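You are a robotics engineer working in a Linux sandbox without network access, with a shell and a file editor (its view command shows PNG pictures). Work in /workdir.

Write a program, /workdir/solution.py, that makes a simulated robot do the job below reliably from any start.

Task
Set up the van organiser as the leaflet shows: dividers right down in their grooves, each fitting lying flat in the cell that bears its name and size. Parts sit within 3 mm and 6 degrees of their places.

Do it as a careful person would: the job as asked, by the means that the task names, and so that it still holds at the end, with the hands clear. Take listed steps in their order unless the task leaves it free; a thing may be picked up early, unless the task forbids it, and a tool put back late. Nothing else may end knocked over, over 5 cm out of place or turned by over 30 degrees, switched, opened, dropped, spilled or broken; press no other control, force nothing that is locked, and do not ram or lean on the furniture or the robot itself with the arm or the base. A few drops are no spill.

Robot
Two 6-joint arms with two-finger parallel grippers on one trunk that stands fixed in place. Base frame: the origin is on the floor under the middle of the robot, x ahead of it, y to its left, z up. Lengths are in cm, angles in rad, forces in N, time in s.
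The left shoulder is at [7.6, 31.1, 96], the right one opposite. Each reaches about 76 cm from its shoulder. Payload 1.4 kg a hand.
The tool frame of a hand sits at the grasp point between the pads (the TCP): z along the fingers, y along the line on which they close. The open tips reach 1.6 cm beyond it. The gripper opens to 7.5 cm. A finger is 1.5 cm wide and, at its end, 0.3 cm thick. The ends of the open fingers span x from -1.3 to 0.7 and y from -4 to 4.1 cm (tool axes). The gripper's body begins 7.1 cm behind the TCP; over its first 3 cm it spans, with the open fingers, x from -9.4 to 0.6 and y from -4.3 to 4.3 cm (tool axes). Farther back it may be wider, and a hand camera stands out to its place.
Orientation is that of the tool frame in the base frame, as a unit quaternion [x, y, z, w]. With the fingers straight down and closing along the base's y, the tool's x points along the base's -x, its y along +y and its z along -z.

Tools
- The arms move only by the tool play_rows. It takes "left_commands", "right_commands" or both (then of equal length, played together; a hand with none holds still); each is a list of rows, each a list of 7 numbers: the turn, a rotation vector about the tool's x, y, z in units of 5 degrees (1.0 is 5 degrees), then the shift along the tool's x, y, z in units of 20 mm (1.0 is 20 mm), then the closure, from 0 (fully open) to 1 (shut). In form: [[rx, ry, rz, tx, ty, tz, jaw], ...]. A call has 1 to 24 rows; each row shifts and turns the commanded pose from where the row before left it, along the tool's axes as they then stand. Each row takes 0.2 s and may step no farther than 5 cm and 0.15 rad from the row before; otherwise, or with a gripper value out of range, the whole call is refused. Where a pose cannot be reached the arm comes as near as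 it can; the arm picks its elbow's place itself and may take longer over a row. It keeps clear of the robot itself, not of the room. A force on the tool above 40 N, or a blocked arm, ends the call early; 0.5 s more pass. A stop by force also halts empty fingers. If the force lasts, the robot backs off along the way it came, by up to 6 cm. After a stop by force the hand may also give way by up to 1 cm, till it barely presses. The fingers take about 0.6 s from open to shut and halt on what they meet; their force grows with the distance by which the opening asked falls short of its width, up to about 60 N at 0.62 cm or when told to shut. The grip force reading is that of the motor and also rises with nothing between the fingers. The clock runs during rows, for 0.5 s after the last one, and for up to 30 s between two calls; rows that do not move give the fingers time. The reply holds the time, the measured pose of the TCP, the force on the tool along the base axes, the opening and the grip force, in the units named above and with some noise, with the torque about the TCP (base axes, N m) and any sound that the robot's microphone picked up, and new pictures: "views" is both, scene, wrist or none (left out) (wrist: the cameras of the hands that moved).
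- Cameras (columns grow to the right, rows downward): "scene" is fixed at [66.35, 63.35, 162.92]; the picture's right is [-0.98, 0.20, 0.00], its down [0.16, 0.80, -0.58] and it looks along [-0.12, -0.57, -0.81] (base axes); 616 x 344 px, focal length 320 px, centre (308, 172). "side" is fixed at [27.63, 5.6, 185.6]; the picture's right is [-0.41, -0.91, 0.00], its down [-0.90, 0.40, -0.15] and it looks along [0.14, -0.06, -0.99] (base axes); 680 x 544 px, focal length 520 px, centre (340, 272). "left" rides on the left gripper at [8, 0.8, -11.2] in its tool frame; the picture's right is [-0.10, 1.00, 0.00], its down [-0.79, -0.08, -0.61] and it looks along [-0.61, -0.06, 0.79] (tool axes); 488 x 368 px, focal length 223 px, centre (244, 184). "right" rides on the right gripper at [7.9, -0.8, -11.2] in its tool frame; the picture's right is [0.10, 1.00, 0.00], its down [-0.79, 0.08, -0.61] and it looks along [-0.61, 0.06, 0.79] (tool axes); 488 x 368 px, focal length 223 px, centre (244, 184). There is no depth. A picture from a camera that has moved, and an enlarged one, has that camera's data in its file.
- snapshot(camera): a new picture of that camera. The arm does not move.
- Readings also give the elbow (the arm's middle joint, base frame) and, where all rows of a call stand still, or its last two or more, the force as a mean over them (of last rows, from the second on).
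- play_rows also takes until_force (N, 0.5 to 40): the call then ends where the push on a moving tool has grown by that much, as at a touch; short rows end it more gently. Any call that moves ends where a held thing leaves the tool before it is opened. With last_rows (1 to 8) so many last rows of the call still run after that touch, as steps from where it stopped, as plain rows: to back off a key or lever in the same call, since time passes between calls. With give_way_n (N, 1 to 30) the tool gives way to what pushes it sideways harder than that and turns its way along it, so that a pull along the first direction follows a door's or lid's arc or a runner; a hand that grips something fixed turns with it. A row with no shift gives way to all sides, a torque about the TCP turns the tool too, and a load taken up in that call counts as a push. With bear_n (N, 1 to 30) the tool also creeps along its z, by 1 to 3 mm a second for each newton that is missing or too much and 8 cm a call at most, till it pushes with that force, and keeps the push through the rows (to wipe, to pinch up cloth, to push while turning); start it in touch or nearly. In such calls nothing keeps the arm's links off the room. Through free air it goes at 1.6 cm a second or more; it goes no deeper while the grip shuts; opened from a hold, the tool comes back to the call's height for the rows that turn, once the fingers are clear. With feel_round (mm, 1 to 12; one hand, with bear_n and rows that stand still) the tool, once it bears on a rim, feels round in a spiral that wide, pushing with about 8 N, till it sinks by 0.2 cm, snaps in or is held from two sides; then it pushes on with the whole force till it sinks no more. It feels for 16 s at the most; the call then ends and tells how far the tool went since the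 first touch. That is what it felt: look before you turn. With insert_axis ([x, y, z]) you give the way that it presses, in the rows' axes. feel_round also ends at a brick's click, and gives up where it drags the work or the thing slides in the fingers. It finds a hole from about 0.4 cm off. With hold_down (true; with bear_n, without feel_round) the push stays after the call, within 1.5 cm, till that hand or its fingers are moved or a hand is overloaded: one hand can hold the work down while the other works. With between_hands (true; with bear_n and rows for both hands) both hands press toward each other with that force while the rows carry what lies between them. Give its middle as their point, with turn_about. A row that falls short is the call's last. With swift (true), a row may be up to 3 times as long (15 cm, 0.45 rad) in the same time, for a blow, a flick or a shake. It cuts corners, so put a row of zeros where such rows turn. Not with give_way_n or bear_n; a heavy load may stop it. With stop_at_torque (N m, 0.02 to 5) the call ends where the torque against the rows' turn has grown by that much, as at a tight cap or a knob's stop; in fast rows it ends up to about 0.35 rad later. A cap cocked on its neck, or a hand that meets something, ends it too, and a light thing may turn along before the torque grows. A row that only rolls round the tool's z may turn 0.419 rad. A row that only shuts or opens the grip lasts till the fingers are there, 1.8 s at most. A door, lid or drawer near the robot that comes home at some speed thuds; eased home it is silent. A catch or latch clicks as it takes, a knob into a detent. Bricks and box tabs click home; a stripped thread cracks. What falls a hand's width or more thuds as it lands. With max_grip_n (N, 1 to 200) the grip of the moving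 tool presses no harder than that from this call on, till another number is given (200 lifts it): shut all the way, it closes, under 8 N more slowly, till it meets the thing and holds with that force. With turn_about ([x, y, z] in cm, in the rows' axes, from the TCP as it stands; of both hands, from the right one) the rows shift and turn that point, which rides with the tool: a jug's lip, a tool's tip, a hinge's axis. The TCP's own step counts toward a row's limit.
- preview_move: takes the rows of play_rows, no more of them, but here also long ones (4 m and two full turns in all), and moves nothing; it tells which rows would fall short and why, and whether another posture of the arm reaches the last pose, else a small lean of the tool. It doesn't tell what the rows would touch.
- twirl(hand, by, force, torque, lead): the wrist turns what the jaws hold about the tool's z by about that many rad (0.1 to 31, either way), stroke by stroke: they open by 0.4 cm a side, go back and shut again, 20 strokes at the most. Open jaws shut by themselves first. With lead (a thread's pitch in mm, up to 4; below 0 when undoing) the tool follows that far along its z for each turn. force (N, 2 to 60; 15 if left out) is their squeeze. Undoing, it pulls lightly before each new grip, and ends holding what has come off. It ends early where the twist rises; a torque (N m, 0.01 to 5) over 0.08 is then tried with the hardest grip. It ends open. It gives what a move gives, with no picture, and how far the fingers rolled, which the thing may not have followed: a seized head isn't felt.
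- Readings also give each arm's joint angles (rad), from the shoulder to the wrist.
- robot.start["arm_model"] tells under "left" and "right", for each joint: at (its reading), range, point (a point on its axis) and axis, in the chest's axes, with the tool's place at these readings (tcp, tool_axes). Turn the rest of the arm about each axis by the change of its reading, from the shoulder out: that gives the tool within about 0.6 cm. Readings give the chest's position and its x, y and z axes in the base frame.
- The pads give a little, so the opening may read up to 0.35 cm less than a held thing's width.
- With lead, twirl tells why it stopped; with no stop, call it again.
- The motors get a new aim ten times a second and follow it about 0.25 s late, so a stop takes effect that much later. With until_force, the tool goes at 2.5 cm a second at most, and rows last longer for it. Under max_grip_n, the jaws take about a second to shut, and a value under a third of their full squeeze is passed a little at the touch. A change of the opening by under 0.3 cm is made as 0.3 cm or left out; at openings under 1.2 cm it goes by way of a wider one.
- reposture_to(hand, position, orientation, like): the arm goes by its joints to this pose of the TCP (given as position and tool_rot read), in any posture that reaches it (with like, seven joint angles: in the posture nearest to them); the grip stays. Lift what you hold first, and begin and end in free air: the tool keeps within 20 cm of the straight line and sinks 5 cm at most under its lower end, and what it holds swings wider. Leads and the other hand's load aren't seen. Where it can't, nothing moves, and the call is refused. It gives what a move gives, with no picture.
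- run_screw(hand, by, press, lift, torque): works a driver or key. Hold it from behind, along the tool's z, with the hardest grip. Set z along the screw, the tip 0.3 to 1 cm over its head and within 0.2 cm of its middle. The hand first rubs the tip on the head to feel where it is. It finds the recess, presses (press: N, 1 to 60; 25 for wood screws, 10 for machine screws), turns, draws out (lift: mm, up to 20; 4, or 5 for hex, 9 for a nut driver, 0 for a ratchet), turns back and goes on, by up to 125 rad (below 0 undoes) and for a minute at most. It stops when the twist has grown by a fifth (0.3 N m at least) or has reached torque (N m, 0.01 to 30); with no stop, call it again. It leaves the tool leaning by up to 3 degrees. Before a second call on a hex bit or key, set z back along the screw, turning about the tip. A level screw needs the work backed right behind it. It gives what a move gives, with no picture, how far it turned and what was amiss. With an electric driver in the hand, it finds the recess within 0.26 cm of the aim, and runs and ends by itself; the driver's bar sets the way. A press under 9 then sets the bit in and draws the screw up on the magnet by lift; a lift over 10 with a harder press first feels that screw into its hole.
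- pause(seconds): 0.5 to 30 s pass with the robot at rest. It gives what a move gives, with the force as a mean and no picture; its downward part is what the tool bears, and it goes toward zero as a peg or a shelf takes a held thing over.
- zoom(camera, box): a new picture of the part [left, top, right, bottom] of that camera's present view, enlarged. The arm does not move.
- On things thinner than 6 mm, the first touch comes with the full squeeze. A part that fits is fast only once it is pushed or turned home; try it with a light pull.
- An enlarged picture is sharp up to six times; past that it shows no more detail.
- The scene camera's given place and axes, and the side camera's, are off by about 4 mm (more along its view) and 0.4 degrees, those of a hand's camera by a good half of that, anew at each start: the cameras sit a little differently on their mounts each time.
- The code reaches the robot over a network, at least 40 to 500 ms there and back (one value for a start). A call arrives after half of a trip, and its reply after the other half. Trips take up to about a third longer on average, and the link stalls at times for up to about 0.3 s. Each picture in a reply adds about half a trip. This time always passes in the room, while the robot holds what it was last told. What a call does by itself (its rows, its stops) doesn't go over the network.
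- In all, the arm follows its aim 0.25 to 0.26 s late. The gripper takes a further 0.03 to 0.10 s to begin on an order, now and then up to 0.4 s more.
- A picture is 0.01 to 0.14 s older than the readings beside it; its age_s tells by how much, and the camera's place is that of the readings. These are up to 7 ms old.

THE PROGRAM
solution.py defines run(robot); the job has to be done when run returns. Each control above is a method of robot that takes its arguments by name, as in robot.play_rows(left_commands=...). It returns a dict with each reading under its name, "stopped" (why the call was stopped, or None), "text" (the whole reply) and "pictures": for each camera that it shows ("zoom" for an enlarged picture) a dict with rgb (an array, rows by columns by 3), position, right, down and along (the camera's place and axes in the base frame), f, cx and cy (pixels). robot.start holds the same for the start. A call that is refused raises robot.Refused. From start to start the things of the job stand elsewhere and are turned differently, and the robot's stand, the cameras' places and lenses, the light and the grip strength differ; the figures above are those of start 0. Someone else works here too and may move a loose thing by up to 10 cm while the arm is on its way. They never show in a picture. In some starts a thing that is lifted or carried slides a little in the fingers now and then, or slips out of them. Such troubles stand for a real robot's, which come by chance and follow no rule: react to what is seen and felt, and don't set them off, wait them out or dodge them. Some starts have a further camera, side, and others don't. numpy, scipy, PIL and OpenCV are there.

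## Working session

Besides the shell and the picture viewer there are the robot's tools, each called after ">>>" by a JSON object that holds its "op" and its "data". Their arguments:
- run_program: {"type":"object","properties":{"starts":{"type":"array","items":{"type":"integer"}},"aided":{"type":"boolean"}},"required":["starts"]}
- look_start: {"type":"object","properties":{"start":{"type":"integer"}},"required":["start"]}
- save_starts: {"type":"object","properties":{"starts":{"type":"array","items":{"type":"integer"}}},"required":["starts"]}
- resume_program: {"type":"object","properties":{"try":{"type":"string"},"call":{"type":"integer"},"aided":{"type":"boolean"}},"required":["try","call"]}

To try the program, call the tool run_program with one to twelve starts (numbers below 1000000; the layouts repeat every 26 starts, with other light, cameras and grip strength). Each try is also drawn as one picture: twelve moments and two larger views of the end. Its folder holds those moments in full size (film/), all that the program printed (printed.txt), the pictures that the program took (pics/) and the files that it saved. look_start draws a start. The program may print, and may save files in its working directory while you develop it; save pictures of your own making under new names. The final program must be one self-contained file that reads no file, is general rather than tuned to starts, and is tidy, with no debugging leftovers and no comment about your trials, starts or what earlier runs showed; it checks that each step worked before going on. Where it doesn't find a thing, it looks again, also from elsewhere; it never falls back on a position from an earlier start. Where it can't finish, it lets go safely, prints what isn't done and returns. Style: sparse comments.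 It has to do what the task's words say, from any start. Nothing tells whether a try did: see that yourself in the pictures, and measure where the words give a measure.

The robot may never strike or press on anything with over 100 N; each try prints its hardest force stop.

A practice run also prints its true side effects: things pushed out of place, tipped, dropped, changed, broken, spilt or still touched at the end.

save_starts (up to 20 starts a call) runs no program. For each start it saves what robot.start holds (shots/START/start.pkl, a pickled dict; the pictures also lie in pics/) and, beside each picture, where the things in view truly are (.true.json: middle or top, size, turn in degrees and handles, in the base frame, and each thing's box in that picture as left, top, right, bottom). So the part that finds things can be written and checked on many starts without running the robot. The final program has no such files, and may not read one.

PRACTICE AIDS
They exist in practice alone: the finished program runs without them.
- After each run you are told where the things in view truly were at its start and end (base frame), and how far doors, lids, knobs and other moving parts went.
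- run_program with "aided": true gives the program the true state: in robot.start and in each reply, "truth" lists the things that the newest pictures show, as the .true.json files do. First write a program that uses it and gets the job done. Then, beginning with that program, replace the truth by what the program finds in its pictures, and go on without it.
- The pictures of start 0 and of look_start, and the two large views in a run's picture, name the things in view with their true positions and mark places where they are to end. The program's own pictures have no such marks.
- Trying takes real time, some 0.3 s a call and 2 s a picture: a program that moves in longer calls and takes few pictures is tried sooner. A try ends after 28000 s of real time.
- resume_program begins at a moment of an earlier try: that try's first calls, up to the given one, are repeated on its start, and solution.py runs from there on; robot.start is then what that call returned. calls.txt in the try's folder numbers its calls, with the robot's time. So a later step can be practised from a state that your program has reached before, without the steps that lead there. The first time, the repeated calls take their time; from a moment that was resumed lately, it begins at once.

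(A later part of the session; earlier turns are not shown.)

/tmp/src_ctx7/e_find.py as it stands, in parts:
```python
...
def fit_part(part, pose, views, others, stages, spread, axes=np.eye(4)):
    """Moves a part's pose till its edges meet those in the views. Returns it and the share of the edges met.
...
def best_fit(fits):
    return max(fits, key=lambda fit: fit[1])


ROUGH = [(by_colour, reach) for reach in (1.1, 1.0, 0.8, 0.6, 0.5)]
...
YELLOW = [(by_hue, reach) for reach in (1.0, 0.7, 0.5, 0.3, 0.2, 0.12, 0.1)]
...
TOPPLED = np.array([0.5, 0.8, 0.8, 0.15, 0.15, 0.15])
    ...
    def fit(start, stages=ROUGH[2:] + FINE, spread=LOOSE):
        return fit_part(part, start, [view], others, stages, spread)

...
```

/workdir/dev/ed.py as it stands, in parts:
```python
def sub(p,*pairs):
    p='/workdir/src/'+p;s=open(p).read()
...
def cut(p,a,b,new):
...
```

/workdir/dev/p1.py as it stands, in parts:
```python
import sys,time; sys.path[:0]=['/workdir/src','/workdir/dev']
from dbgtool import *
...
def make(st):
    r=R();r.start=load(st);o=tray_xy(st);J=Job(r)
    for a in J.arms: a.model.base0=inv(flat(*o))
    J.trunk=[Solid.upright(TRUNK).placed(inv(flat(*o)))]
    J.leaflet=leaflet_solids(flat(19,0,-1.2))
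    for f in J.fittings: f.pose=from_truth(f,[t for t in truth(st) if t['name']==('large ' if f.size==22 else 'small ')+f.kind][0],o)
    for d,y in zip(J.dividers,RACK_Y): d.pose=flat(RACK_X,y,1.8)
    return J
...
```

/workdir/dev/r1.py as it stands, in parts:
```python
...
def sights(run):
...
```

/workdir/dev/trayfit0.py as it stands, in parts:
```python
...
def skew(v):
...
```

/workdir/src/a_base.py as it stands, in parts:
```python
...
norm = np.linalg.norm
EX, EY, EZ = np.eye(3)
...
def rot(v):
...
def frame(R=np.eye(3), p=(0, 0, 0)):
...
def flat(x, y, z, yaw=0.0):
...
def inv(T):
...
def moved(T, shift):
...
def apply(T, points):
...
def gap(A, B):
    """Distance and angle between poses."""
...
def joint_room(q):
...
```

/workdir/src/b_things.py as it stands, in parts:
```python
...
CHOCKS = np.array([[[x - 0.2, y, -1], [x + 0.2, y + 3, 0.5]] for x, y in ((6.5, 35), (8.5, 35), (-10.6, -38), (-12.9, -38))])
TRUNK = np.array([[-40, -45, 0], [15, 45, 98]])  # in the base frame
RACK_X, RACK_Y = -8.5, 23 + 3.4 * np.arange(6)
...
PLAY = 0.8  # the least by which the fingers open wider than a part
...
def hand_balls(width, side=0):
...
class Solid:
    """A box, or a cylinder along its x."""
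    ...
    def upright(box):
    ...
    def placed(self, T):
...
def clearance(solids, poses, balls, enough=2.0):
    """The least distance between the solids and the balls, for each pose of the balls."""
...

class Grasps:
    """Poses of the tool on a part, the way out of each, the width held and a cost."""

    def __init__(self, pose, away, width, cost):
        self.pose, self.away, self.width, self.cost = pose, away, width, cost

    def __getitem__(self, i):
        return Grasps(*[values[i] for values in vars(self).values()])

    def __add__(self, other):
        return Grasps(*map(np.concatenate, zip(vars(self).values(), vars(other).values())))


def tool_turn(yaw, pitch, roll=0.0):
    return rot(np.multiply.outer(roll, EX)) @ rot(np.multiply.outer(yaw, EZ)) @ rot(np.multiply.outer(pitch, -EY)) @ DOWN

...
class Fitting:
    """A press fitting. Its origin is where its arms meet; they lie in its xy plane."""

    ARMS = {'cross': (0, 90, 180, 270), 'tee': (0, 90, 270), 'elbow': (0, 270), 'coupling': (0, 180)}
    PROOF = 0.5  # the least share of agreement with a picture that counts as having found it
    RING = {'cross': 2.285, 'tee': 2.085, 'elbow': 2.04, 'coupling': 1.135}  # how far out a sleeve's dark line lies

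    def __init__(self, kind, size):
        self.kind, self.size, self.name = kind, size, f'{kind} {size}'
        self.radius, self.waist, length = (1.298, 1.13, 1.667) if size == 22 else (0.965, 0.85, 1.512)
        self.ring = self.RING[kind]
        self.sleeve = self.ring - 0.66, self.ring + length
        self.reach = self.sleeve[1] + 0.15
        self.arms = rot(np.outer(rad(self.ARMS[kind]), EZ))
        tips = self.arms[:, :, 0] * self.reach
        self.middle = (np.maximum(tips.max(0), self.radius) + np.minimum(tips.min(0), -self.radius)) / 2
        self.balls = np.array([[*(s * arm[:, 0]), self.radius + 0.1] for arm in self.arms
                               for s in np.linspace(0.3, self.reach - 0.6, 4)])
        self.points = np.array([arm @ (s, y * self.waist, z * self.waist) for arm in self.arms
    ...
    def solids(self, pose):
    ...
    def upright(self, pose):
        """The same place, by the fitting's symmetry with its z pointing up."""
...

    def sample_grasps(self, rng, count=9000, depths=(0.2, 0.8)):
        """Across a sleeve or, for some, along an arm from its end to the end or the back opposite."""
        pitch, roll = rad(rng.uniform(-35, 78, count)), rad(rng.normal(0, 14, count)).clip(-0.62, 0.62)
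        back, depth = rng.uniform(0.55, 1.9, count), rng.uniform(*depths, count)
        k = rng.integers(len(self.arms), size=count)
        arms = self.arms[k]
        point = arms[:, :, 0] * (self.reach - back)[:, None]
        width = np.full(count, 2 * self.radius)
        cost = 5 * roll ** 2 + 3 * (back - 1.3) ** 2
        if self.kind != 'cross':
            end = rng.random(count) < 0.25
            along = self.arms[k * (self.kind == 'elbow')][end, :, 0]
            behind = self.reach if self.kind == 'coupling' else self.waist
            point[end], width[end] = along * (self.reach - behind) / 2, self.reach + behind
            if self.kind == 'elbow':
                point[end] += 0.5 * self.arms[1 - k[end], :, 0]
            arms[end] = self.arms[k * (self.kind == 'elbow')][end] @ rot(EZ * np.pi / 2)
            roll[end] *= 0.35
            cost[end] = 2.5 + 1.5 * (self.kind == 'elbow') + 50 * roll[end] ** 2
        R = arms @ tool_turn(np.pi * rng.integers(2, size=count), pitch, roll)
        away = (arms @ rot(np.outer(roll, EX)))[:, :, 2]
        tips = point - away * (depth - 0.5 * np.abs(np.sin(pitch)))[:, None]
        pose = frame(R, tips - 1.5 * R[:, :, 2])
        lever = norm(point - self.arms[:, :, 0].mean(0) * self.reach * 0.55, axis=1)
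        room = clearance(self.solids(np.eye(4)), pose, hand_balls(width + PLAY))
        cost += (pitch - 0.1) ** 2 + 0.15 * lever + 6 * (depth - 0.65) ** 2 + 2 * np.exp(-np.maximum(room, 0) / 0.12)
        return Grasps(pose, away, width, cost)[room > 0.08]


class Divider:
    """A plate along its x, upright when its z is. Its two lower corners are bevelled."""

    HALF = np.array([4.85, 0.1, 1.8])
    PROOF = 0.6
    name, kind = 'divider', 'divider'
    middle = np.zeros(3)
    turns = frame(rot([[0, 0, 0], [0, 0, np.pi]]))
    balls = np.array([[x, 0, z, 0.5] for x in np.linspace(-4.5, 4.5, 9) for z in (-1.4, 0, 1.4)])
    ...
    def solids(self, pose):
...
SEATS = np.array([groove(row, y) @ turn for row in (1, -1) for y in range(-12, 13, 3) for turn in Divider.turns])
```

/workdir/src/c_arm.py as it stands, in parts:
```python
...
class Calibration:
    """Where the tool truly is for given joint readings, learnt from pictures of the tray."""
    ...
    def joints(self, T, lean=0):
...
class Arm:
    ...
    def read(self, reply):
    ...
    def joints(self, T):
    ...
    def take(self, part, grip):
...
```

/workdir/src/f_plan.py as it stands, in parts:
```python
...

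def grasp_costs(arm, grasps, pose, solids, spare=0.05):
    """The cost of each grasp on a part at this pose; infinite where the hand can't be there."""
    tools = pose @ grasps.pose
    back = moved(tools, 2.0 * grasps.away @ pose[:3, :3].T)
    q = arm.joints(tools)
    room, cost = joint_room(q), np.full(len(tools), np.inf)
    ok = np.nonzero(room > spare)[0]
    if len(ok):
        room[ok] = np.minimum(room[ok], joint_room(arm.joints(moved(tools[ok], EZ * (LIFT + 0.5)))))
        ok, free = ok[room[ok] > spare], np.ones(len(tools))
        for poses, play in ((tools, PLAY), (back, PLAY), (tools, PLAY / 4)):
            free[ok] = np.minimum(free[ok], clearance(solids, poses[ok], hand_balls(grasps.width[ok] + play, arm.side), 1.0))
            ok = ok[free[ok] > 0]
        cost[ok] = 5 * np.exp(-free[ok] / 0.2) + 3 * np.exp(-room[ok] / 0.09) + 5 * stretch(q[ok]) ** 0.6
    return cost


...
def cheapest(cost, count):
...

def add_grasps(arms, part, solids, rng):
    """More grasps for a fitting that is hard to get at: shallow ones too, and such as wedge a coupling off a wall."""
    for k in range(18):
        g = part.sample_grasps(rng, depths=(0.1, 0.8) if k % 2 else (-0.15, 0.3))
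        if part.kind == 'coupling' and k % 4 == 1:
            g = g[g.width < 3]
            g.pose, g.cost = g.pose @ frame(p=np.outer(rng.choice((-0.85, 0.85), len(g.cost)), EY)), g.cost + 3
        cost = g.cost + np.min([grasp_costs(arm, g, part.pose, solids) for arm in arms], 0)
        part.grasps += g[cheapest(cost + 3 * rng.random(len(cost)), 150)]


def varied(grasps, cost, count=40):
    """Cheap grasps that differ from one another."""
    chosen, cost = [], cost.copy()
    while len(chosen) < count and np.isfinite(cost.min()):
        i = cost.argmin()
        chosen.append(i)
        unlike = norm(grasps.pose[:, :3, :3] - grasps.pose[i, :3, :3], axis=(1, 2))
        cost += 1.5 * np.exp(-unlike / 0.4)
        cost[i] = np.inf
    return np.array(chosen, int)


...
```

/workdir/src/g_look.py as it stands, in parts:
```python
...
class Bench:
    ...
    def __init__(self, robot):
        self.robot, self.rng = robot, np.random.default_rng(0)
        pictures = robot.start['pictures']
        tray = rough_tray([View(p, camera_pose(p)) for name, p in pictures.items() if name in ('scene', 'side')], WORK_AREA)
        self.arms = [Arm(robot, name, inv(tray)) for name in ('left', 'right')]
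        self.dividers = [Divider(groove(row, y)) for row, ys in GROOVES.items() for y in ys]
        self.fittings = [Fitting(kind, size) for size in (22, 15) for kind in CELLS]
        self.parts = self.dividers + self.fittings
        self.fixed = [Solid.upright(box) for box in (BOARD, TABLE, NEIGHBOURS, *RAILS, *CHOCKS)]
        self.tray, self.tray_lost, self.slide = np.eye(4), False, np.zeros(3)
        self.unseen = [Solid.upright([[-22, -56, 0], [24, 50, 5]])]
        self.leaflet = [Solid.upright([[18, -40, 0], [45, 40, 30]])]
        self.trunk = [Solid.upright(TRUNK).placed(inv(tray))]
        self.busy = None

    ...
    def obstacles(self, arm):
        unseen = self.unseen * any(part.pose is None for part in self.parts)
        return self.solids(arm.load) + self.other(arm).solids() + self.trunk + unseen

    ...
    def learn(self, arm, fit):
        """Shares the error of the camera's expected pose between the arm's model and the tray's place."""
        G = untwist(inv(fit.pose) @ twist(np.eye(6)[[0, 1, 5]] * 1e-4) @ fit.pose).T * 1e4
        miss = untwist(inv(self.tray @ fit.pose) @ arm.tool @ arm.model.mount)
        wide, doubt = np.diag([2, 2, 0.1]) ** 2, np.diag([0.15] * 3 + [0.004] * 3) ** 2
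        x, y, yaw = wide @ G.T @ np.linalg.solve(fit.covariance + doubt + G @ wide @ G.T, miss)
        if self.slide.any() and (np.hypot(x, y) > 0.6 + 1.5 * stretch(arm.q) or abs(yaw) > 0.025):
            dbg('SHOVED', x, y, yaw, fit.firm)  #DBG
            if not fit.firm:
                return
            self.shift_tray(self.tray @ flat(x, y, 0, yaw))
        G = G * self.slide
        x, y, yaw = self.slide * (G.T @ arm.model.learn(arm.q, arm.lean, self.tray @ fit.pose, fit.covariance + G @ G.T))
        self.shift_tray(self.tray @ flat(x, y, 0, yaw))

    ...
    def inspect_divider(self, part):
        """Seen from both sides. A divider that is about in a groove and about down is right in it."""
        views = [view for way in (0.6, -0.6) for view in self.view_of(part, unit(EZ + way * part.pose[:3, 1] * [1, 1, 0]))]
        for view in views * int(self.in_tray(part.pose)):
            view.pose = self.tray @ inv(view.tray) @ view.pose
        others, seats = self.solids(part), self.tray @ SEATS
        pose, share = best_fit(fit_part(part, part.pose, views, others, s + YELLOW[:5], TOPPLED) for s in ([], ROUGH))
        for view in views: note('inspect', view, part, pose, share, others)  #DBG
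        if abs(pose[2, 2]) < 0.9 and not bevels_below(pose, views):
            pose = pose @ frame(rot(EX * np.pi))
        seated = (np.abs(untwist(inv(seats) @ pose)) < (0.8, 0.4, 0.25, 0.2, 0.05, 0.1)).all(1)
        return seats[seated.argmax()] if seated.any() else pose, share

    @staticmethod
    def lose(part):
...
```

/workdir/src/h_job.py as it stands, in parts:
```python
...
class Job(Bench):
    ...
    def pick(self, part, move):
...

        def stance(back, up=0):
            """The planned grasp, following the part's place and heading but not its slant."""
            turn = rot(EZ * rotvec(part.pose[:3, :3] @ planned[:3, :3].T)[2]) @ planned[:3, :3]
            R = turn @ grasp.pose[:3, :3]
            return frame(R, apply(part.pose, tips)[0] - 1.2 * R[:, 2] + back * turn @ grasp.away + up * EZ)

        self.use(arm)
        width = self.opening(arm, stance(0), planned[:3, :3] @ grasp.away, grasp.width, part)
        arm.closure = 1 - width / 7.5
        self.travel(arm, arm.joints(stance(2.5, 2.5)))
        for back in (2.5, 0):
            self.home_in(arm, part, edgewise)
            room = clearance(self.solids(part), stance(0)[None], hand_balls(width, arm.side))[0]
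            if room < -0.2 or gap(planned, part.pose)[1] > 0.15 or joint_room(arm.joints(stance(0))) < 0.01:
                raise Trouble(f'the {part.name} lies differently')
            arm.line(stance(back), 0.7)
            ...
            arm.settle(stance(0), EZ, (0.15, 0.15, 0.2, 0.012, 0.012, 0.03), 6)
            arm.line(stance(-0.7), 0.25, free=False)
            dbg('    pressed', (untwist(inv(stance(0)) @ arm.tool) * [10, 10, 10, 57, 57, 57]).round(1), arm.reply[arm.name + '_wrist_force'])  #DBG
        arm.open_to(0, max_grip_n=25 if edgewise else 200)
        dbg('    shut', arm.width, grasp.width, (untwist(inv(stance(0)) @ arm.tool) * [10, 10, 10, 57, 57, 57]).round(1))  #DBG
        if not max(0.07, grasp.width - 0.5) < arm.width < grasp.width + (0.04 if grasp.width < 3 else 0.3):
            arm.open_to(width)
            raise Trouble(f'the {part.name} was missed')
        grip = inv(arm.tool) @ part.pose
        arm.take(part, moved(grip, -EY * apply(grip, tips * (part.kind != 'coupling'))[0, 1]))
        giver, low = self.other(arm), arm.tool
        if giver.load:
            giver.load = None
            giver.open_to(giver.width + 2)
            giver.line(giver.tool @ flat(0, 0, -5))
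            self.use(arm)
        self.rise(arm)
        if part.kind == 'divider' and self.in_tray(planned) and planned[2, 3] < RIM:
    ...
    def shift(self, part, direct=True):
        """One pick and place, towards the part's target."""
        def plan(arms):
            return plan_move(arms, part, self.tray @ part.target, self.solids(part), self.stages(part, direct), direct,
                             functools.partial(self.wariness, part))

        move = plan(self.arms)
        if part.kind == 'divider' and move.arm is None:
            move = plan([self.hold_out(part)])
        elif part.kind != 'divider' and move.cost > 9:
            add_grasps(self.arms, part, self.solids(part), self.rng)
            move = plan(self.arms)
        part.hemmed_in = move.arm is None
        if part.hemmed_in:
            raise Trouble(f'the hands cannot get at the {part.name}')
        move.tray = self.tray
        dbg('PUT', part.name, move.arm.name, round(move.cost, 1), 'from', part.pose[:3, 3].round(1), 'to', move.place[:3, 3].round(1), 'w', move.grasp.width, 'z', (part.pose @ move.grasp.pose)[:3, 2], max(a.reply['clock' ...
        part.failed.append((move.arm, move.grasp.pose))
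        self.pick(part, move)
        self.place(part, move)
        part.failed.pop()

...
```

View /workdir/view/a.png

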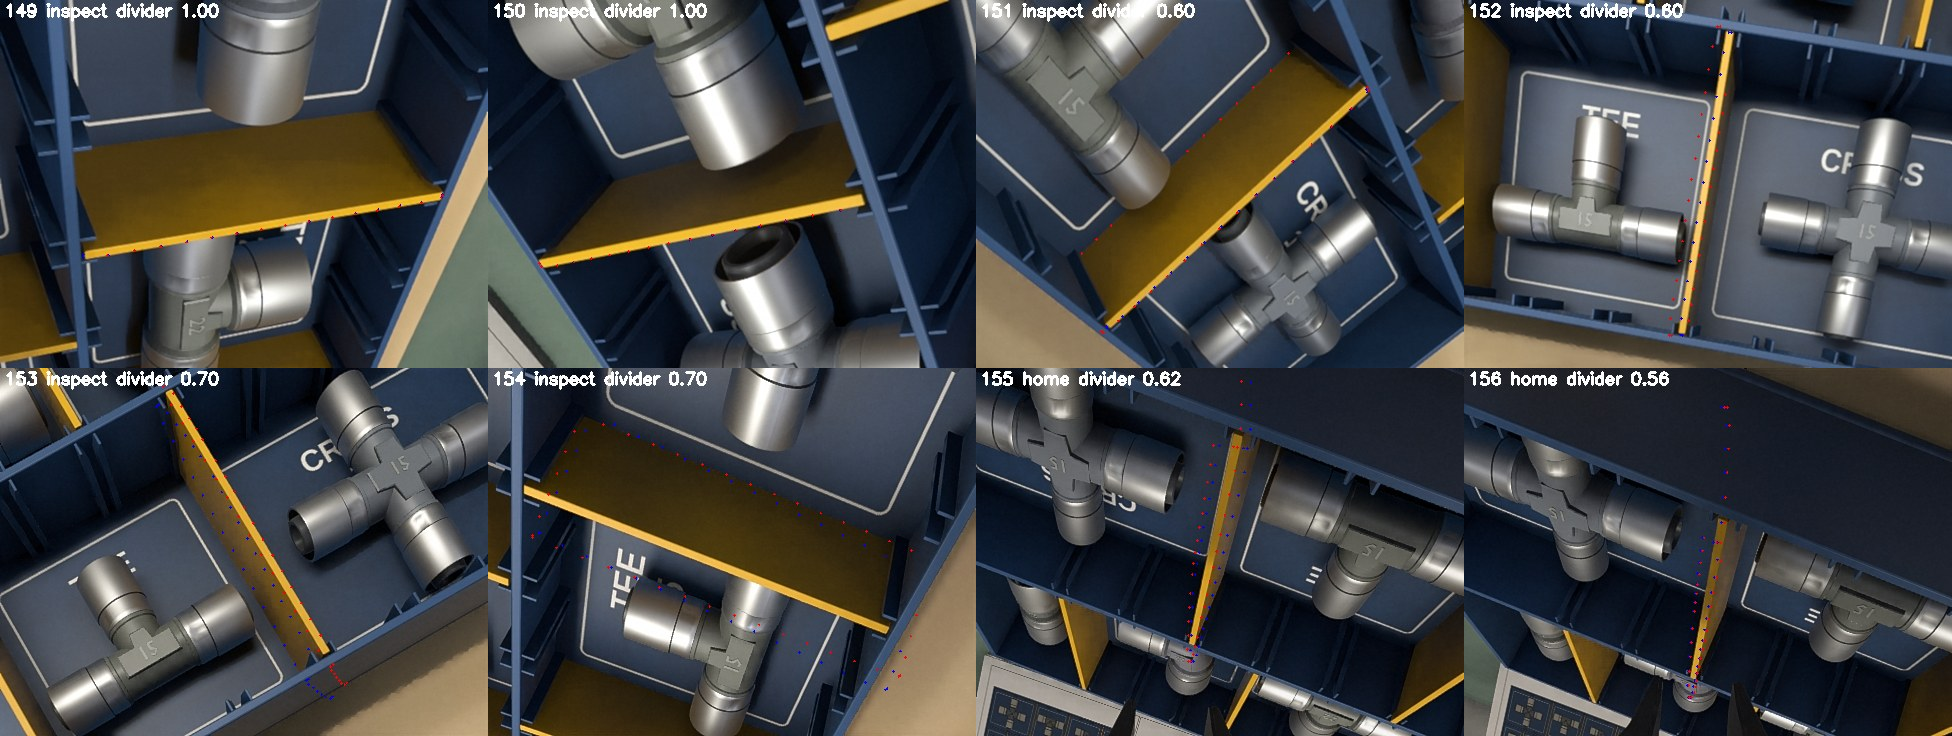

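```bash
cd /workdir/dev; cat > /tmp/e5.py <<'E'
import sys; sys.path.insert(0,'/workdir/dev')
from ed import *
sub('b_things.py',"TRUNK = np.array([[-40, -45, 0], [15, 45, 98]])  # in the base frame","TRUNK = np.array([[-40, -40, 0], [18, 40, 98]])  # with the room that the arms keep from it, in the base frame",
'''    """Poses of the tool on a part, the way out of each, the width held and a cost."""

    def __init__(self, pose, away, width, cost):
        self.pose, self.away, self.width, self.cost = pose, away, width, cost
''','''    """Poses of the tool on a part, the way out of each, the width held, a cost and the turn that shutting gives the part."""

    def __init__(self, pose, away, width, cost, skew=0.0):
        self.pose, self.away, self.width, self.cost, self.skew = pose, away, width, cost, skew + 0 * width

    @property
    def span(self):
        return self.width / np.cos(self.skew) + 1.6 * np.abs(np.tan(self.skew))
''',
"def sample_grasps(self, rng, count=9000, depths=(0.2, 0.8)):","def sample_grasps(self, rng, count=9000, depths=(0.2, 0.8), askew=0.0):",
'''        cost = 5 * roll ** 2 + 3 * (back - 1.3) ** 2
''','''        skew = rng.uniform(-askew, askew, count)
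        cost = 5 * roll ** 2 + 3 * (back - 1.3) ** 2 + 12 * skew ** 2
''','''            roll[end] *= 0.35
''','''            roll[end], skew[end] = 0.35 * roll[end], 0
''','''        R = arms @ tool_turn(np.pi * rng.integers(2, size=count), pitch, roll)
''','''        arms = arms @ rot(np.outer(skew, EZ))
        R = arms @ tool_turn(np.pi * rng.integers(2, size=count), pitch, roll)
''','''        tips = point - away * (depth - 0.5 * np.abs(np.sin(pitch)))[:, None]
''','''        tips = point - away * (depth - 0.5 * np.abs(np.sin(pitch)) + (width / 2 - self.radius) * np.abs(np.sin(roll)))[:, None]
''','''        room = clearance(self.solids(np.eye(4)), pose, hand_balls(width + PLAY))
        cost += (pitch - 0.1) ** 2 + 0.15 * lever + 6 * (depth - 0.65) ** 2 + 2 * np.exp(-np.maximum(room, 0) / 0.12)
        return Grasps(pose, away, width, cost)[room > 0.08]
''','''        grasps = Grasps(pose, away, width, cost + (pitch - 0.1) ** 2 + 0.15 * lever + 6 * (depth - 0.65) ** 2, skew)
        room = clearance(self.solids(np.eye(4)), pose, hand_balls(grasps.span + PLAY))
        grasps.cost += 2 * np.exp(-np.maximum(room, 0) / 0.12)
        return grasps[room > 0.08]
''')
sub('f_plan.py','''hand_balls(grasps.width[ok] + play, arm.side)''','''hand_balls(grasps.span[ok] + play, arm.side)''',
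'''    """More grasps for a fitting that is hard to get at: shallow ones too, and such as wedge a coupling off a wall."""
    for k in range(18):
        g = part.sample_grasps(rng, depths=(0.1, 0.8) if k % 2 else (-0.15, 0.3))
        if part.kind == 'coupling' and k % 4 == 1:
''','''    """More grasps for a fitting that is hard to get at: such as turn it, too, and such as wedge a coupling off a wall."""
    for k in range(20):
        g = part.sample_grasps(rng, depths=(0.1, 0.8), askew=0.7 * (k % 2))
        if part.kind == 'coupling' and k % 4 == 0:
''')
sub('h_job.py',"planned[:3, :3] @ grasp.away, grasp.width, part)","planned[:3, :3] @ grasp.away, grasp.span, part)",
"        grip = inv(arm.tool) @ part.pose\n        arm.take(part, moved(grip,","        grip = inv(arm.tool) @ part.pose @ frame(p=tips[0]) @ flat(0, 0, 0, grasp.skew) @ frame(p=-tips[0])\n        arm.take(part, moved(grip,",
"'w', move.grasp.width,","'w', move.grasp.width, 'skew', round(float(move.grasp.skew), 2), 'gc', round(float(move.grasp.cost), 1),")
sub('g_look.py',"        self.trunk = [Solid.upright(TRUNK).placed(inv(tray))]\n","",
"        self.tray, self.tray_lost, self.slide =","        self.fixed.append(Solid.upright(TRUNK).placed(inv(tray)))\n        self.tray, self.tray_lost, self.slide =",
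" + self.trunk + unseen"," + unseen",
'''            if not fit.firm:
                return
''','''            if not fit.firm:
                self.tray_lost = True
                return
''',
'''        others, seats = self.solids(part), self.tray @ SEATS
        pose, share = best_fit(fit_part(part, part.pose, views, others, s + YELLOW[:5], TOPPLED) for s in ([], ROUGH))
''','''        others, seats = self.solids(part), self.tray @ SEATS
        far, turn = gap(seats, part.pose)
        starts = [(part.pose, s + YELLOW[:5]) for s in ([], ROUGH)] + [(part.pose, YELLOW[3:5])]
        fits = [fit_part(part, start, views, others, stages, TOPPLED) for start, stages in starts]
        for seat in seats[(far < 2.5) & (turn < 0.6)]:
            pose, share = fit_part(part, seat, views, others, YELLOW[3:5], TOPPLED / 4)
            fits.append((pose, share + 0.08))
        pose, share = best_fit(fits)
''')
sub('../dev/p1.py',"J.trunk=[Solid.upright(TRUNK).placed(inv(flat(*o)))]","J.fixed[-1]=Solid.upright(TRUNK).placed(inv(flat(*o)))")
E
python3 /tmp/e5.py; cat > p5.py <<'E'
from p1 import *
from r1 import sights
J=make(int(sys.argv[1]));f=[p for p in J.fittings if p.name==sys.argv[2]][0]
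S=sights(sys.argv[3])
for arm in J.arms:
    s=[x for x in S if x['name']==arm.name and x['firm']]
    M=Calibration(arm.side,s[0]['base0'],s[0]['mount0'])
    M.sights=[(x['q'],x['lean'],x['pose'],x['cov']+np.diag([.1]*3+[.002]*3)**2) for x in s[:-1]]
    for _ in range(4): M.learn(s[-1]['q'],s[-1]['lean'],s[-1]['pose'],s[-1]['cov']);M.sights.pop()
    M.local=None;arm.model=M
for p in J.parts[:J.parts.index(f)]: p.pose=p.target
rng=np.random.default_rng(1)
arm=J.arms[1];print(f.pose[:3,3]);p0=f.pose;g0=f.grasps
for d in (0,.3):
    f.pose=moved(p0,[d,-d/2,0]);f.grasps=g0;t=time.time();add_grasps(J.arms,f,J.solids(f),rng);g=f.grasps
    c=g.cost+grasp_costs(arm,g,f.pose,J.solids(f));print(np.isfinite(c).sum(),time.time()-t)
    for i in cheapest(c,6):
        T=f.pose@g.pose[i];print(round(c[i],1),round(g.cost[i],1),arm.joints(T),T[:3,2],'tip',apply(g.pose[i],1.5*EZ[None])[0],g.width[i].round(1),g.skew[i].round(2),clearance(J.solids(f),T[None],hand_balls(g.span[i]+PLAY,-1)))
E
time python3 p5.py 13 "elbow 15" 021_start13
```

```text
[ 17.6  -34.63  -0.2 ]
1 8.119126558303833
15.7 6.6 [0.02 1.5  0.53 0.31 1.97 0.38] [ 0.7  -0.38 -0.6 ] tip [ 0.5  -1.43  0.24] 4.6 0.0 [0.]
1 7.352930784225464
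16.5 8.2 [-0.16  1.51  0.5   0.34  1.11 -0.35] [ 0.73  0.32 -0.6 ] tip [ 0.   -1.87  0.24] 1.9 -0.64 [0.08]
real	0m19.907s
user	0m34.216s
sys	0m1.185s
```

```bash
cd /workdir/dev; cat > p7.py <<'E'
exec(open('p5.py').read().split('rng=np.random')[0])
arm=J.arms[1];rng=np.random.default_rng(0);sol=J.solids(f);own=f.solids(f.pose)
def mk(u,k):
    s,depth,skew,pitch,roll=u.T
    arms=f.arms[k]@rot(np.outer(skew,EZ));flip=np.pi*FL
    R=arms@tool_turn(flip+0*s,pitch,roll);away=(arms@rot(np.outer(roll,EX)))[:,:,2]
    tips=np.outer(s,f.arms[k][:,0])-away*(depth-.5*np.abs(np.sin(pitch)))[:,None]
    return f.pose@frame(R,tips-1.5*R[:,:,2]),1.93/np.cos(skew)+1.6*np.abs(np.tan(skew))
for cam in (1.4,.6):
 SHUT_HAND[0,3]=cam
 for k in (0,1):
  for FL in (0,1):
   for mx in (.05,.6,.9):
    lo,hi=np.array([1,.2,-mx,-.6,-.65]),np.array([3.2,.8,mx,1.36,.65]);u=rng.uniform(lo,hi,(3000,5))
    for it in range(8):
        T,w=mk(u,k);q=arm.joints(T);b=hand_balls(w+.6,-1)
        reach=norm(apply(T,np.array([[-4.4,0,-16.63]]))[:,0]-arm.shoulder,axis=1)
        fr=clearance(sol,T,b,1);ow=clearance(own,T,b,1)
        sc=-reach+20*np.minimum(fr,0)+20*np.minimum(ow,0)+30*np.minimum(joint_room(np.c_[q[:,:2],q[:,2]*0+1,q[:,3:]])-.05,0)
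        e=np.argsort(-sc)[:40];i=e[0];best=u[i];u=np.clip(u[e][rng.integers(40,size=700)]+rng.normal(0,1,(700,5))*(hi-lo)*.1*.7**it,lo,hi)
    print(cam,k,FL,mx,best,'reach %.1f'%reach[i],q[i],T[i][:3,2],fr[i].round(2),ow[i].round(2))
E
time python3 p7.py 13 "elbow 15" 021_start13
```

```text
1.4 0 0 0.05 [ 1.01  0.2  -0.03  0.93  0.65] reach 55.7 [-0.08  1.36  1.02 -0.27  1.61  0.79] [ 0.87 -0.11 -0.47] 0 0
1.4 0 0 0.6 [ 1.    0.35 -0.13  0.93  0.65] reach 55.6 [-0.05  1.36  1.03 -0.26  1.72  0.85] [ 0.86 -0.2  -0.48] 0 0
1.4 0 0 0.9 [ 1.    0.2  -0.22  0.93  0.65] reach 55.5 [-0.03  1.35  1.03 -0.25  1.81  0.9 ] [ 0.84 -0.27 -0.47] 0 0
1.4 0 1 0.05 [ 1.    0.2  -0.03 -0.47  0.65] reach 55.6 [-0.07  1.38  0.9   0.17  1.29 -2.39] [ 0.67  0.22 -0.71] 0 0
1.4 0 1 0.6 [ 1.    0.2  -0.46 -0.43  0.65] reach 56.3 [ 0.03  1.42  0.8   0.21  1.62 -2.  ] [ 0.69 -0.04 -0.72] 0 0
1.4 0 1 0.9 [ 1.    0.2  -0.45 -0.44  0.65] reach 56.3 [ 0.03  1.42  0.81  0.2   1.62 -2.01] [ 0.69 -0.04 -0.72] 0 0
1.4 1 0 0.05 [ 3.2   0.2  -0.05 -0.29  0.65] reach 55.0 [-0.15  1.33  0.94  0.23  1.55  1.91] [ 0.64 -0.08 -0.76] 0 0
1.4 1 0 0.6 [ 3.2   0.2  -0.17 -0.36  0.65] reach 54.5 [-0.14  1.3   1.02  0.14  1.57  2.01] [ 0.66 -0.1  -0.75] 0 0
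1.4 1 0 0.9 [ 3.13  0.2  -0.16 -0.36  0.65] reach 54.5 [-0.14  1.3   1.02  0.14  1.56  2.  ] [ 0.66 -0.09 -0.75] 0 0
1.4 1 1 0.05 [ 3.2   0.2  -0.05  0.76  0.65] reach 54.9 [-0.14  1.29  1.04 -0.01  1.1  -1.19] [ 0.74  0.34 -0.58] 0 0
1.4 1 1 0.6 [ 2.63  0.2  -0.4   0.95  0.65] reach 53.6 [-0.1   1.27  1.22 -0.36  1.26 -0.91] [ 0.86  0.21 -0.47] 0 0
1.4 1 1 0.9 [ 1.56  0.21 -0.62  1.1   0.54] reach 53.6 [-0.08  1.3   1.23 -0.5   1.33 -0.68] [ 0.91  0.16 -0.39] 0 0
0.6 0 0 0.05 [ 1.    0.2  -0.05  1.    0.65] reach 55.2 [-0.06  1.35  1.09 -0.37  1.69  0.8 ] [ 0.89 -0.18 -0.43] 0 0
0.6 0 0 0.6 [ 1.    0.2  -0.1   1.    0.65] reach 55.1 [-0.04  1.35  1.09 -0.36  1.75  0.83] [ 0.87 -0.23 -0.43] 0 0
0.6 0 0 0.9 [ 1.    0.21 -0.06  1.    0.65] reach 55.2 [-0.05  1.35  1.09 -0.37  1.7   0.81] [ 0.88 -0.19 -0.43] 0 0
0.6 0 1 0.05 [ 1.04  0.44 -0.05 -0.45  0.65] reach 55.9 [-0.07  1.4   0.86  0.2   1.3  -2.38] [ 0.66  0.22 -0.72] 0 0
0.6 0 1 0.6 [ 1.    0.2  -0.46 -0.41  0.65] reach 56.4 [ 0.02  1.42  0.79  0.23  1.6  -2.01] [ 0.68 -0.03 -0.73] 0 0
0.6 0 1 0.9 [ 1.    0.23 -0.46 -0.44  0.65] reach 56.3 [ 0.03  1.42  0.8   0.21  1.63 -2.01] [ 0.69 -0.04 -0.72] 0 0
0.6 1 0 0.05 [ 3.2   0.2  -0.05 -0.29  0.65] reach 55.0 [-0.15  1.33  0.94  0.23  1.55  1.91] [ 0.64 -0.08 -0.76] 0 0
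0.6 1 0 0.6 [ 3.19  0.23 -0.16 -0.33  0.65] reach 54.5 [-0.13  1.3   1.    0.17  1.58  2.  ] [ 0.65 -0.11 -0.75] 0 0
0.6 1 0 0.9 [ 3.2   0.21 -0.17 -0.36  0.65] reach 54.5 [-0.14  1.3   1.02  0.14  1.56  2.  ] [ 0.66 -0.09 -0.75] 0 0
0.6 1 1 0.05 [ 3.2   0.2  -0.05  0.76  0.65] reach 54.9 [-0.14  1.29  1.04 -0.01  1.1  -1.19] [ 0.74  0.34 -0.58] 0 0
0.6 1 1 0.6 [ 2.72  0.2  -0.6   1.08  0.49] reach 53.4 [-0.11  1.28  1.24 -0.45  1.28 -0.67] [ 0.89  0.18 -0.42] 0 0
0.6 1 1 0.9 [ 2.61  0.22 -0.77  1.14  0.37] reach 53.3 [-0.09  1.28  1.26 -0.51  1.38 -0.48] [ 0.92  0.1  -0.39] 0 0
real	0m8.910s
user	0m13.670s
sys	0m0.507s
```

```bash
cd /workdir/dev; python3 -c "
from ed import *
sub('b_things.py','least = np.full(len(points), enough)','least = np.full(len(points), enough, float)')"; time python3 p7.py 13 "elbow 15" 021_start13
```

```text
1.4 0 0 0.05 [3.2  0.2  0.03 0.89 0.3 ] reach 59.6 [-0.05  1.65  0.23  0.39  1.73  0.51] [ 0.77 -0.2  -0.6 ] 0.15 -0.0
1.4 0 0 0.6 [ 1.    0.2   0.6   0.93 -0.29] reach 57.5 [ 0.    1.43  0.73  0.07  1.67 -0.27] [ 0.81 -0.11 -0.57] 0.01 0.4
1.4 0 0 0.9 [ 1.01  0.21  0.68  0.93 -0.28] reach 57.3 [-0.02  1.42  0.76  0.06  1.58 -0.33] [ 0.82 -0.03 -0.57] 0.0 0.6
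1.4 0 1 0.05 [ 3.15  0.2  -0.05 -0.31  0.1 ] reach 62.3 [-0.01  1.58  0.24  1.07  1.64 -2.57] [ 0.31 -0.08 -0.95] 0.52 0.0
1.4 0 1 0.6 [ 3.2   0.21 -0.59 -0.13  0.  ] reach 68.1 [ 0.03  1.55  0.24  1.35  1.68 -2.01] [ 0.06 -0.11 -0.99] 0.67 0.0
1.4 0 1 0.9 [ 1.05  0.2  -0.9  -0.19  0.25] reach 64.2 [ 0.06  1.57  0.24  1.13  1.73 -1.66] [ 0.27 -0.15 -0.95] -0.07 -0.01
1.4 1 0 0.05 [1.55 0.2  0.01 0.08 0.43] reach 59.7 [-0.05  1.57  0.24  1.03  1.83  2.01] [ 0.32 -0.28 -0.9 ] -0.14 0.01
1.4 1 0 0.6 [1.55 0.2  0.03 0.13 0.46] reach 59.5 [-0.03  1.57  0.24  1.02  1.88  2.  ] [ 0.33 -0.32 -0.89] -0.15 0.01
1.4 1 0 0.9 [1.54 0.21 0.02 0.11 0.44] reach 59.7 [-0.04  1.57  0.24  1.04  1.86  2.01] [ 0.32 -0.3  -0.9 ] -0.14 -0.0
1.4 1 1 0.05 [ 1.    0.2  -0.    0.38  0.52] reach 58.8 [-0.02  1.59  0.24  0.74  1.46 -1.13] [ 0.59  0.09 -0.81] -0.03 0.0
1.4 1 1 0.6 [ 1.56  0.2  -0.6   0.94  0.01] reach 58.0 [-0.16  1.48  0.57  0.29  1.09 -0.39] [ 0.73  0.34 -0.59] 0.0 0.16
1.4 1 1 0.9 [ 1.38  0.23 -0.89  0.92  0.1 ] reach 56.4 [-0.07  1.35  0.86  0.06  1.44 -0.22] [ 0.8   0.06 -0.6 ] 0.0 0.5
0.6 0 0 0.05 [3.2  0.21 0.05 0.96 0.21] reach 59.4 [-0.02  1.66  0.23  0.34  1.82  0.44] [ 0.78 -0.27 -0.56] 0.1 0.0
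0.6 0 0 0.6 [ 1.    0.23  0.58  0.98 -0.29] reach 57.0 [ 0.    1.4   0.83 -0.05  1.67 -0.26] [ 0.84 -0.11 -0.53] 0.04 0.25
0.6 0 0 0.9 [ 1.    0.2   0.65  0.99 -0.3 ] reach 56.7 [-0.01  1.38  0.87 -0.08  1.61 -0.32] [ 0.85 -0.06 -0.53] 0.01 0.45
0.6 0 1 0.05 [ 3.18  0.2  -0.05 -0.31  0.1 ] reach 62.3 [-0.    1.58  0.24  1.07  1.65 -2.57] [ 0.31 -0.09 -0.95] 0.53 0.0
0.6 0 1 0.6 [ 3.2   0.2  -0.57 -0.22 -0.04] reach 68.1 [ 0.05  1.56  0.24  1.35  1.78 -2.01] [ 0.06 -0.21 -0.98] 0.58 -0.0
0.6 0 1 0.9 [ 1.05  0.22 -0.9  -0.2   0.24] reach 64.2 [ 0.06  1.57  0.24  1.13  1.74 -1.65] [ 0.26 -0.16 -0.95] -0.07 -0.0
0.6 1 0 0.05 [1.56 0.2  0.01 0.07 0.42] reach 59.8 [-0.05  1.56  0.24  1.04  1.81  2.01] [ 0.32 -0.26 -0.91] -0.13 0.01
0.6 1 0 0.6 [1.55 0.2  0.   0.06 0.41] reach 59.9 [-0.05  1.56  0.24  1.05  1.8   2.01] [ 0.31 -0.25 -0.92] -0.13 0.01
0.6 1 0 0.9 [1.55 0.2  0.02 0.12 0.46] reach 59.6 [-0.03  1.57  0.24  1.02  1.87  2.01] [ 0.33 -0.32 -0.89] -0.15 0.02
0.6 1 1 0.05 [ 1.    0.2  -0.    0.42  0.52] reach 58.6 [-0.03  1.6   0.24  0.72  1.42 -1.14] [ 0.6   0.12 -0.79] -0.04 0.03
0.6 1 1 0.6 [ 1.51  0.2  -0.6   1.05 -0.03] reach 57.4 [-0.18  1.42  0.78  0.04  1.01 -0.32] [ 0.78  0.39 -0.5 ] -0.0 0.11
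0.6 1 1 0.9 [ 1.48  0.22 -0.9   0.97  0.09] reach 55.9 [-0.08  1.32  0.96 -0.06  1.42 -0.2 ] [ 0.83  0.07 -0.56] 0.01 0.6
real	0m10.274s
user	0m15.288s
sys	0m0.452s
```

```bash
cd /workdir/dev; cat > /tmp/e6.py <<'E'
import sys; sys.path.insert(0,'/workdir/dev')
from ed import *
cut('b_things.py','class Grasps:','    def __getitem__','''class Grasps:
    """Poses of the tool on a part, the way out of each, the width held and a cost.

    skew is the turn that the shutting fingers give the part; genes are the numbers that a grasp was made from.
    """

    def __init__(self, pose, away, width, cost, skew=0.0, genes=None):
        self.pose, self.away, self.width, self.cost, self.skew = pose, away, width, cost, skew + 0 * width
        self.genes = width if genes is None else genes

    @property
    def span(self):
        return self.width / np.cos(self.skew) + 1.6 * np.abs(np.tan(self.skew))

''')
cut('b_things.py','    def sample_grasps','class Divider:','''    def sample_grasps(self, rng, count=9000, bold=False):
        genes = rng.uniform(*(self.BOLD if bold else self.PLAIN), (count, 9))
        genes[:, 4] = rng.normal(0, 0.25, count)
        genes[:, 7:] *= rng.integers(2, size=(count, 2))
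        return self.make_grasps(genes)

    def make_grasps(self, genes):
        """Across a sleeve or, for some, along an arm from its end to the end or the back opposite."""
        genes = genes.clip(*self.BOLD)
        which, flip, end, pitch, roll, back, depth, skew, aside = genes.T.copy()
        k, end = (which * len(self.arms)).astype(int), (end < 0.25) & (self.kind != 'cross')
        roll[end], skew[end], aside[end | (self.kind != 'coupling')] = 0.35 * roll[end], 0, 0
        arms = self.arms[np.where(end & (self.kind != 'elbow'), 0, k)]
        behind = self.reach if self.kind == 'coupling' else self.waist
        point = arms[:, :, 0] * np.where(end, (self.reach - behind) / 2, self.reach - back)[:, None]
        if self.kind == 'elbow':
            point[end] += 0.5 * self.arms[1 - k[end], :, 0]
        width = np.where(end, self.reach + behind, 2 * self.radius)
        cost = np.where(end, 2.5 + 1.5 * (self.kind == 'elbow') + 50 * roll ** 2, 5 * roll ** 2 + 3 * (back - 1.3) ** 2)
        cost += (pitch - 0.1) ** 2 + 6 * (depth - 0.65) ** 2 + 7 * skew ** 2 + 4 * aside ** 2
        cost += 0.15 * norm(point - self.arms[:, :, 0].mean(0) * self.reach * 0.55, axis=1)
        arms = arms @ rot(np.outer(skew + end * np.pi / 2, EZ))
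        R, away = arms @ tool_turn(np.pi * flip.round(), pitch, roll), (arms @ rot(np.outer(roll, EX)))[:, :, 2]
        depth += (width / 2 - self.radius) * np.abs(np.sin(roll)) - 0.5 * np.abs(np.sin(pitch))
        grasps = Grasps(frame(R, point - away * depth[:, None] - 1.5 * R[:, :, 2]), away, width, cost, skew, genes)
        room = clearance(self.solids(np.eye(4)), grasps.pose, hand_balls(grasps.span + PLAY))
        grasps.cost += 2 * np.exp(-np.maximum(room, 0) / 0.12)
        grasps.pose = moved(grasps.pose, aside[:, None] * R[:, :, 1])
        return grasps[room > 0.08]


''')
sub('b_things.py','''# how far out a sleeve's dark line lies
''','''# how far out a sleeve's dark line lies
    # Ranges of a grasp's genes: which arm, which way round, whether by the ends, pitch, roll, distance from the end, depth,
    # skew, and the shift aside by which a finger wedges a coupling off a wall.
    PLAIN = np.array([[0, 0, 0, -0.6, -0.62, 0.55, 0.2, 0, 0], [0.999, 1, 1, 1.36, 0.62, 1.9, 0.8, 0, 0]])
    BOLD = np.array([[0, 0, 0, -0.6, -0.62, 0.55, 0.15, -0.9, -0.9], [0.999, 1, 1, 1.36, 0.62, 2.1, 0.8, 0.9, 0.9]])
''')
sub('f_plan.py',"solids, spare=0.05):","solids, spare=0.05, overlap=0.0):","ok = ok[free[ok] > 0]","ok = ok[free[ok] > -overlap]")
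cut('f_plan.py','def add_grasps','def varied','''def add_grasps(arms, part, solids, rng):
    """More grasps for a fitting that is hard to get at, bred from the best of many."""
    g = part.sample_grasps(rng, 40000, bold=True)
    for step in 0.1 * 0.7 ** np.arange(7):
        cost = g.cost + np.min([grasp_costs(arm, g, part.pose, solids, -0.15, 0.5) for arm in arms], 0)
        best = g[varied(g, cost)]
        if len(best.cost):
            part.grasps += best
            genes = np.repeat(best.genes, 100, 0)
            g = best + part.make_grasps(genes + rng.normal(0, step, genes.shape) * (part.BOLD[1] - part.BOLD[0]))


''')
sub('h_job.py',"move.cost > 9:","move.cost > 10:")
E
python3 /tmp/e6.py; time python3 p5.py 13 "elbow 15" 021_start13; timeout 500 python3 p6.py 13
```

```text
[ 17.6  -34.63  -0.2 ]
134 3.0785279273986816
10.9 8.0 [-0.13  1.41  0.72  0.2   1.29 -0.1 ] [ 0.76  0.17 -0.62] tip [ 0.01 -2.01  0.15] 1.9 -0.9 [0.26]
10.9 8.0 [-0.13  1.41  0.71  0.21  1.28 -0.1 ] [ 0.76  0.18 -0.62] tip [ 0.01 -2.04  0.15] 1.9 -0.9 [0.26]
10.9 8.0 [-0.13  1.41  0.71  0.21  1.28 -0.1 ] [ 0.76  0.18 -0.62] tip [ 0.01 -2.04  0.15] 1.9 -0.9 [0.26]
11.0 8.4 [-0.13  1.4   0.73  0.19  1.28 -0.1 ] [ 0.77  0.17 -0.62] tip [ 0.01 -2.11  0.24] 1.9 -0.9 [0.28]
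11.0 8.1 [-0.13  1.41  0.7   0.21  1.29 -0.1 ] [ 0.76  0.17 -0.63] tip [ 0.01 -2.01  0.16] 1.9 -0.9 [0.26]
11.1 8.3 [-0.13  1.41  0.72  0.2   1.28 -0.1 ] [ 0.76  0.18 -0.62] tip [ 0.02 -2.14  0.24] 1.9 -0.9 [0.28]
121 2.92082142829895
10.5 7.6 [-0.13  1.42  0.69  0.22  1.29 -0.11] [ 0.76  0.16 -0.62] tip [ 0.01 -2.37  0.15] 1.9 -0.9 [0.29]
10.5 7.6 [-0.13  1.42  0.69  0.22  1.29 -0.11] [ 0.76  0.16 -0.62] tip [ 0.01 -2.37  0.15] 1.9 -0.9 [0.29]
10.5 7.6 [-0.13  1.42  0.69  0.22  1.29 -0.11] [ 0.76  0.16 -0.62] tip [ 0.01 -2.37  0.15] 1.9 -0.9 [0.29]
10.6 7.9 [-0.14  1.42  0.68  0.23  1.28 -0.11] [ 0.76  0.17 -0.62] tip [ 0.01 -2.44  0.2 ] 1.9 -0.9 [0.35]
10.6 7.9 [-0.14  1.42  0.68  0.23  1.28 -0.11] [ 0.76  0.17 -0.62] tip [ 0.01 -2.44  0.2 ] 1.9 -0.9 [0.35]
10.6 7.8 [-0.14  1.43  0.67  0.23  1.28 -0.11] [ 0.76  0.17 -0.62] tip [ 0.01 -2.43  0.2 ] 1.9 -0.9 [0.36]
13 cross 22 3 2 2 2 2 2
13 tee 22 3 4 3 4 4 3
13 elbow 22 inf/7 9/5 2 3 3 5
13 coupling 22 3 inf/5 inf/3 inf/4 5 8/2
13 cross 15 2 2 2 2 2 2
13 tee 15 2 2 2 2 2 2
13 elbow 15 2 2 2 7/6 2 2
13 coupling 15 2 2 5 1 7/3 2
real	0m9.343s
user	0m13.413s
sys	0m1.512s
```

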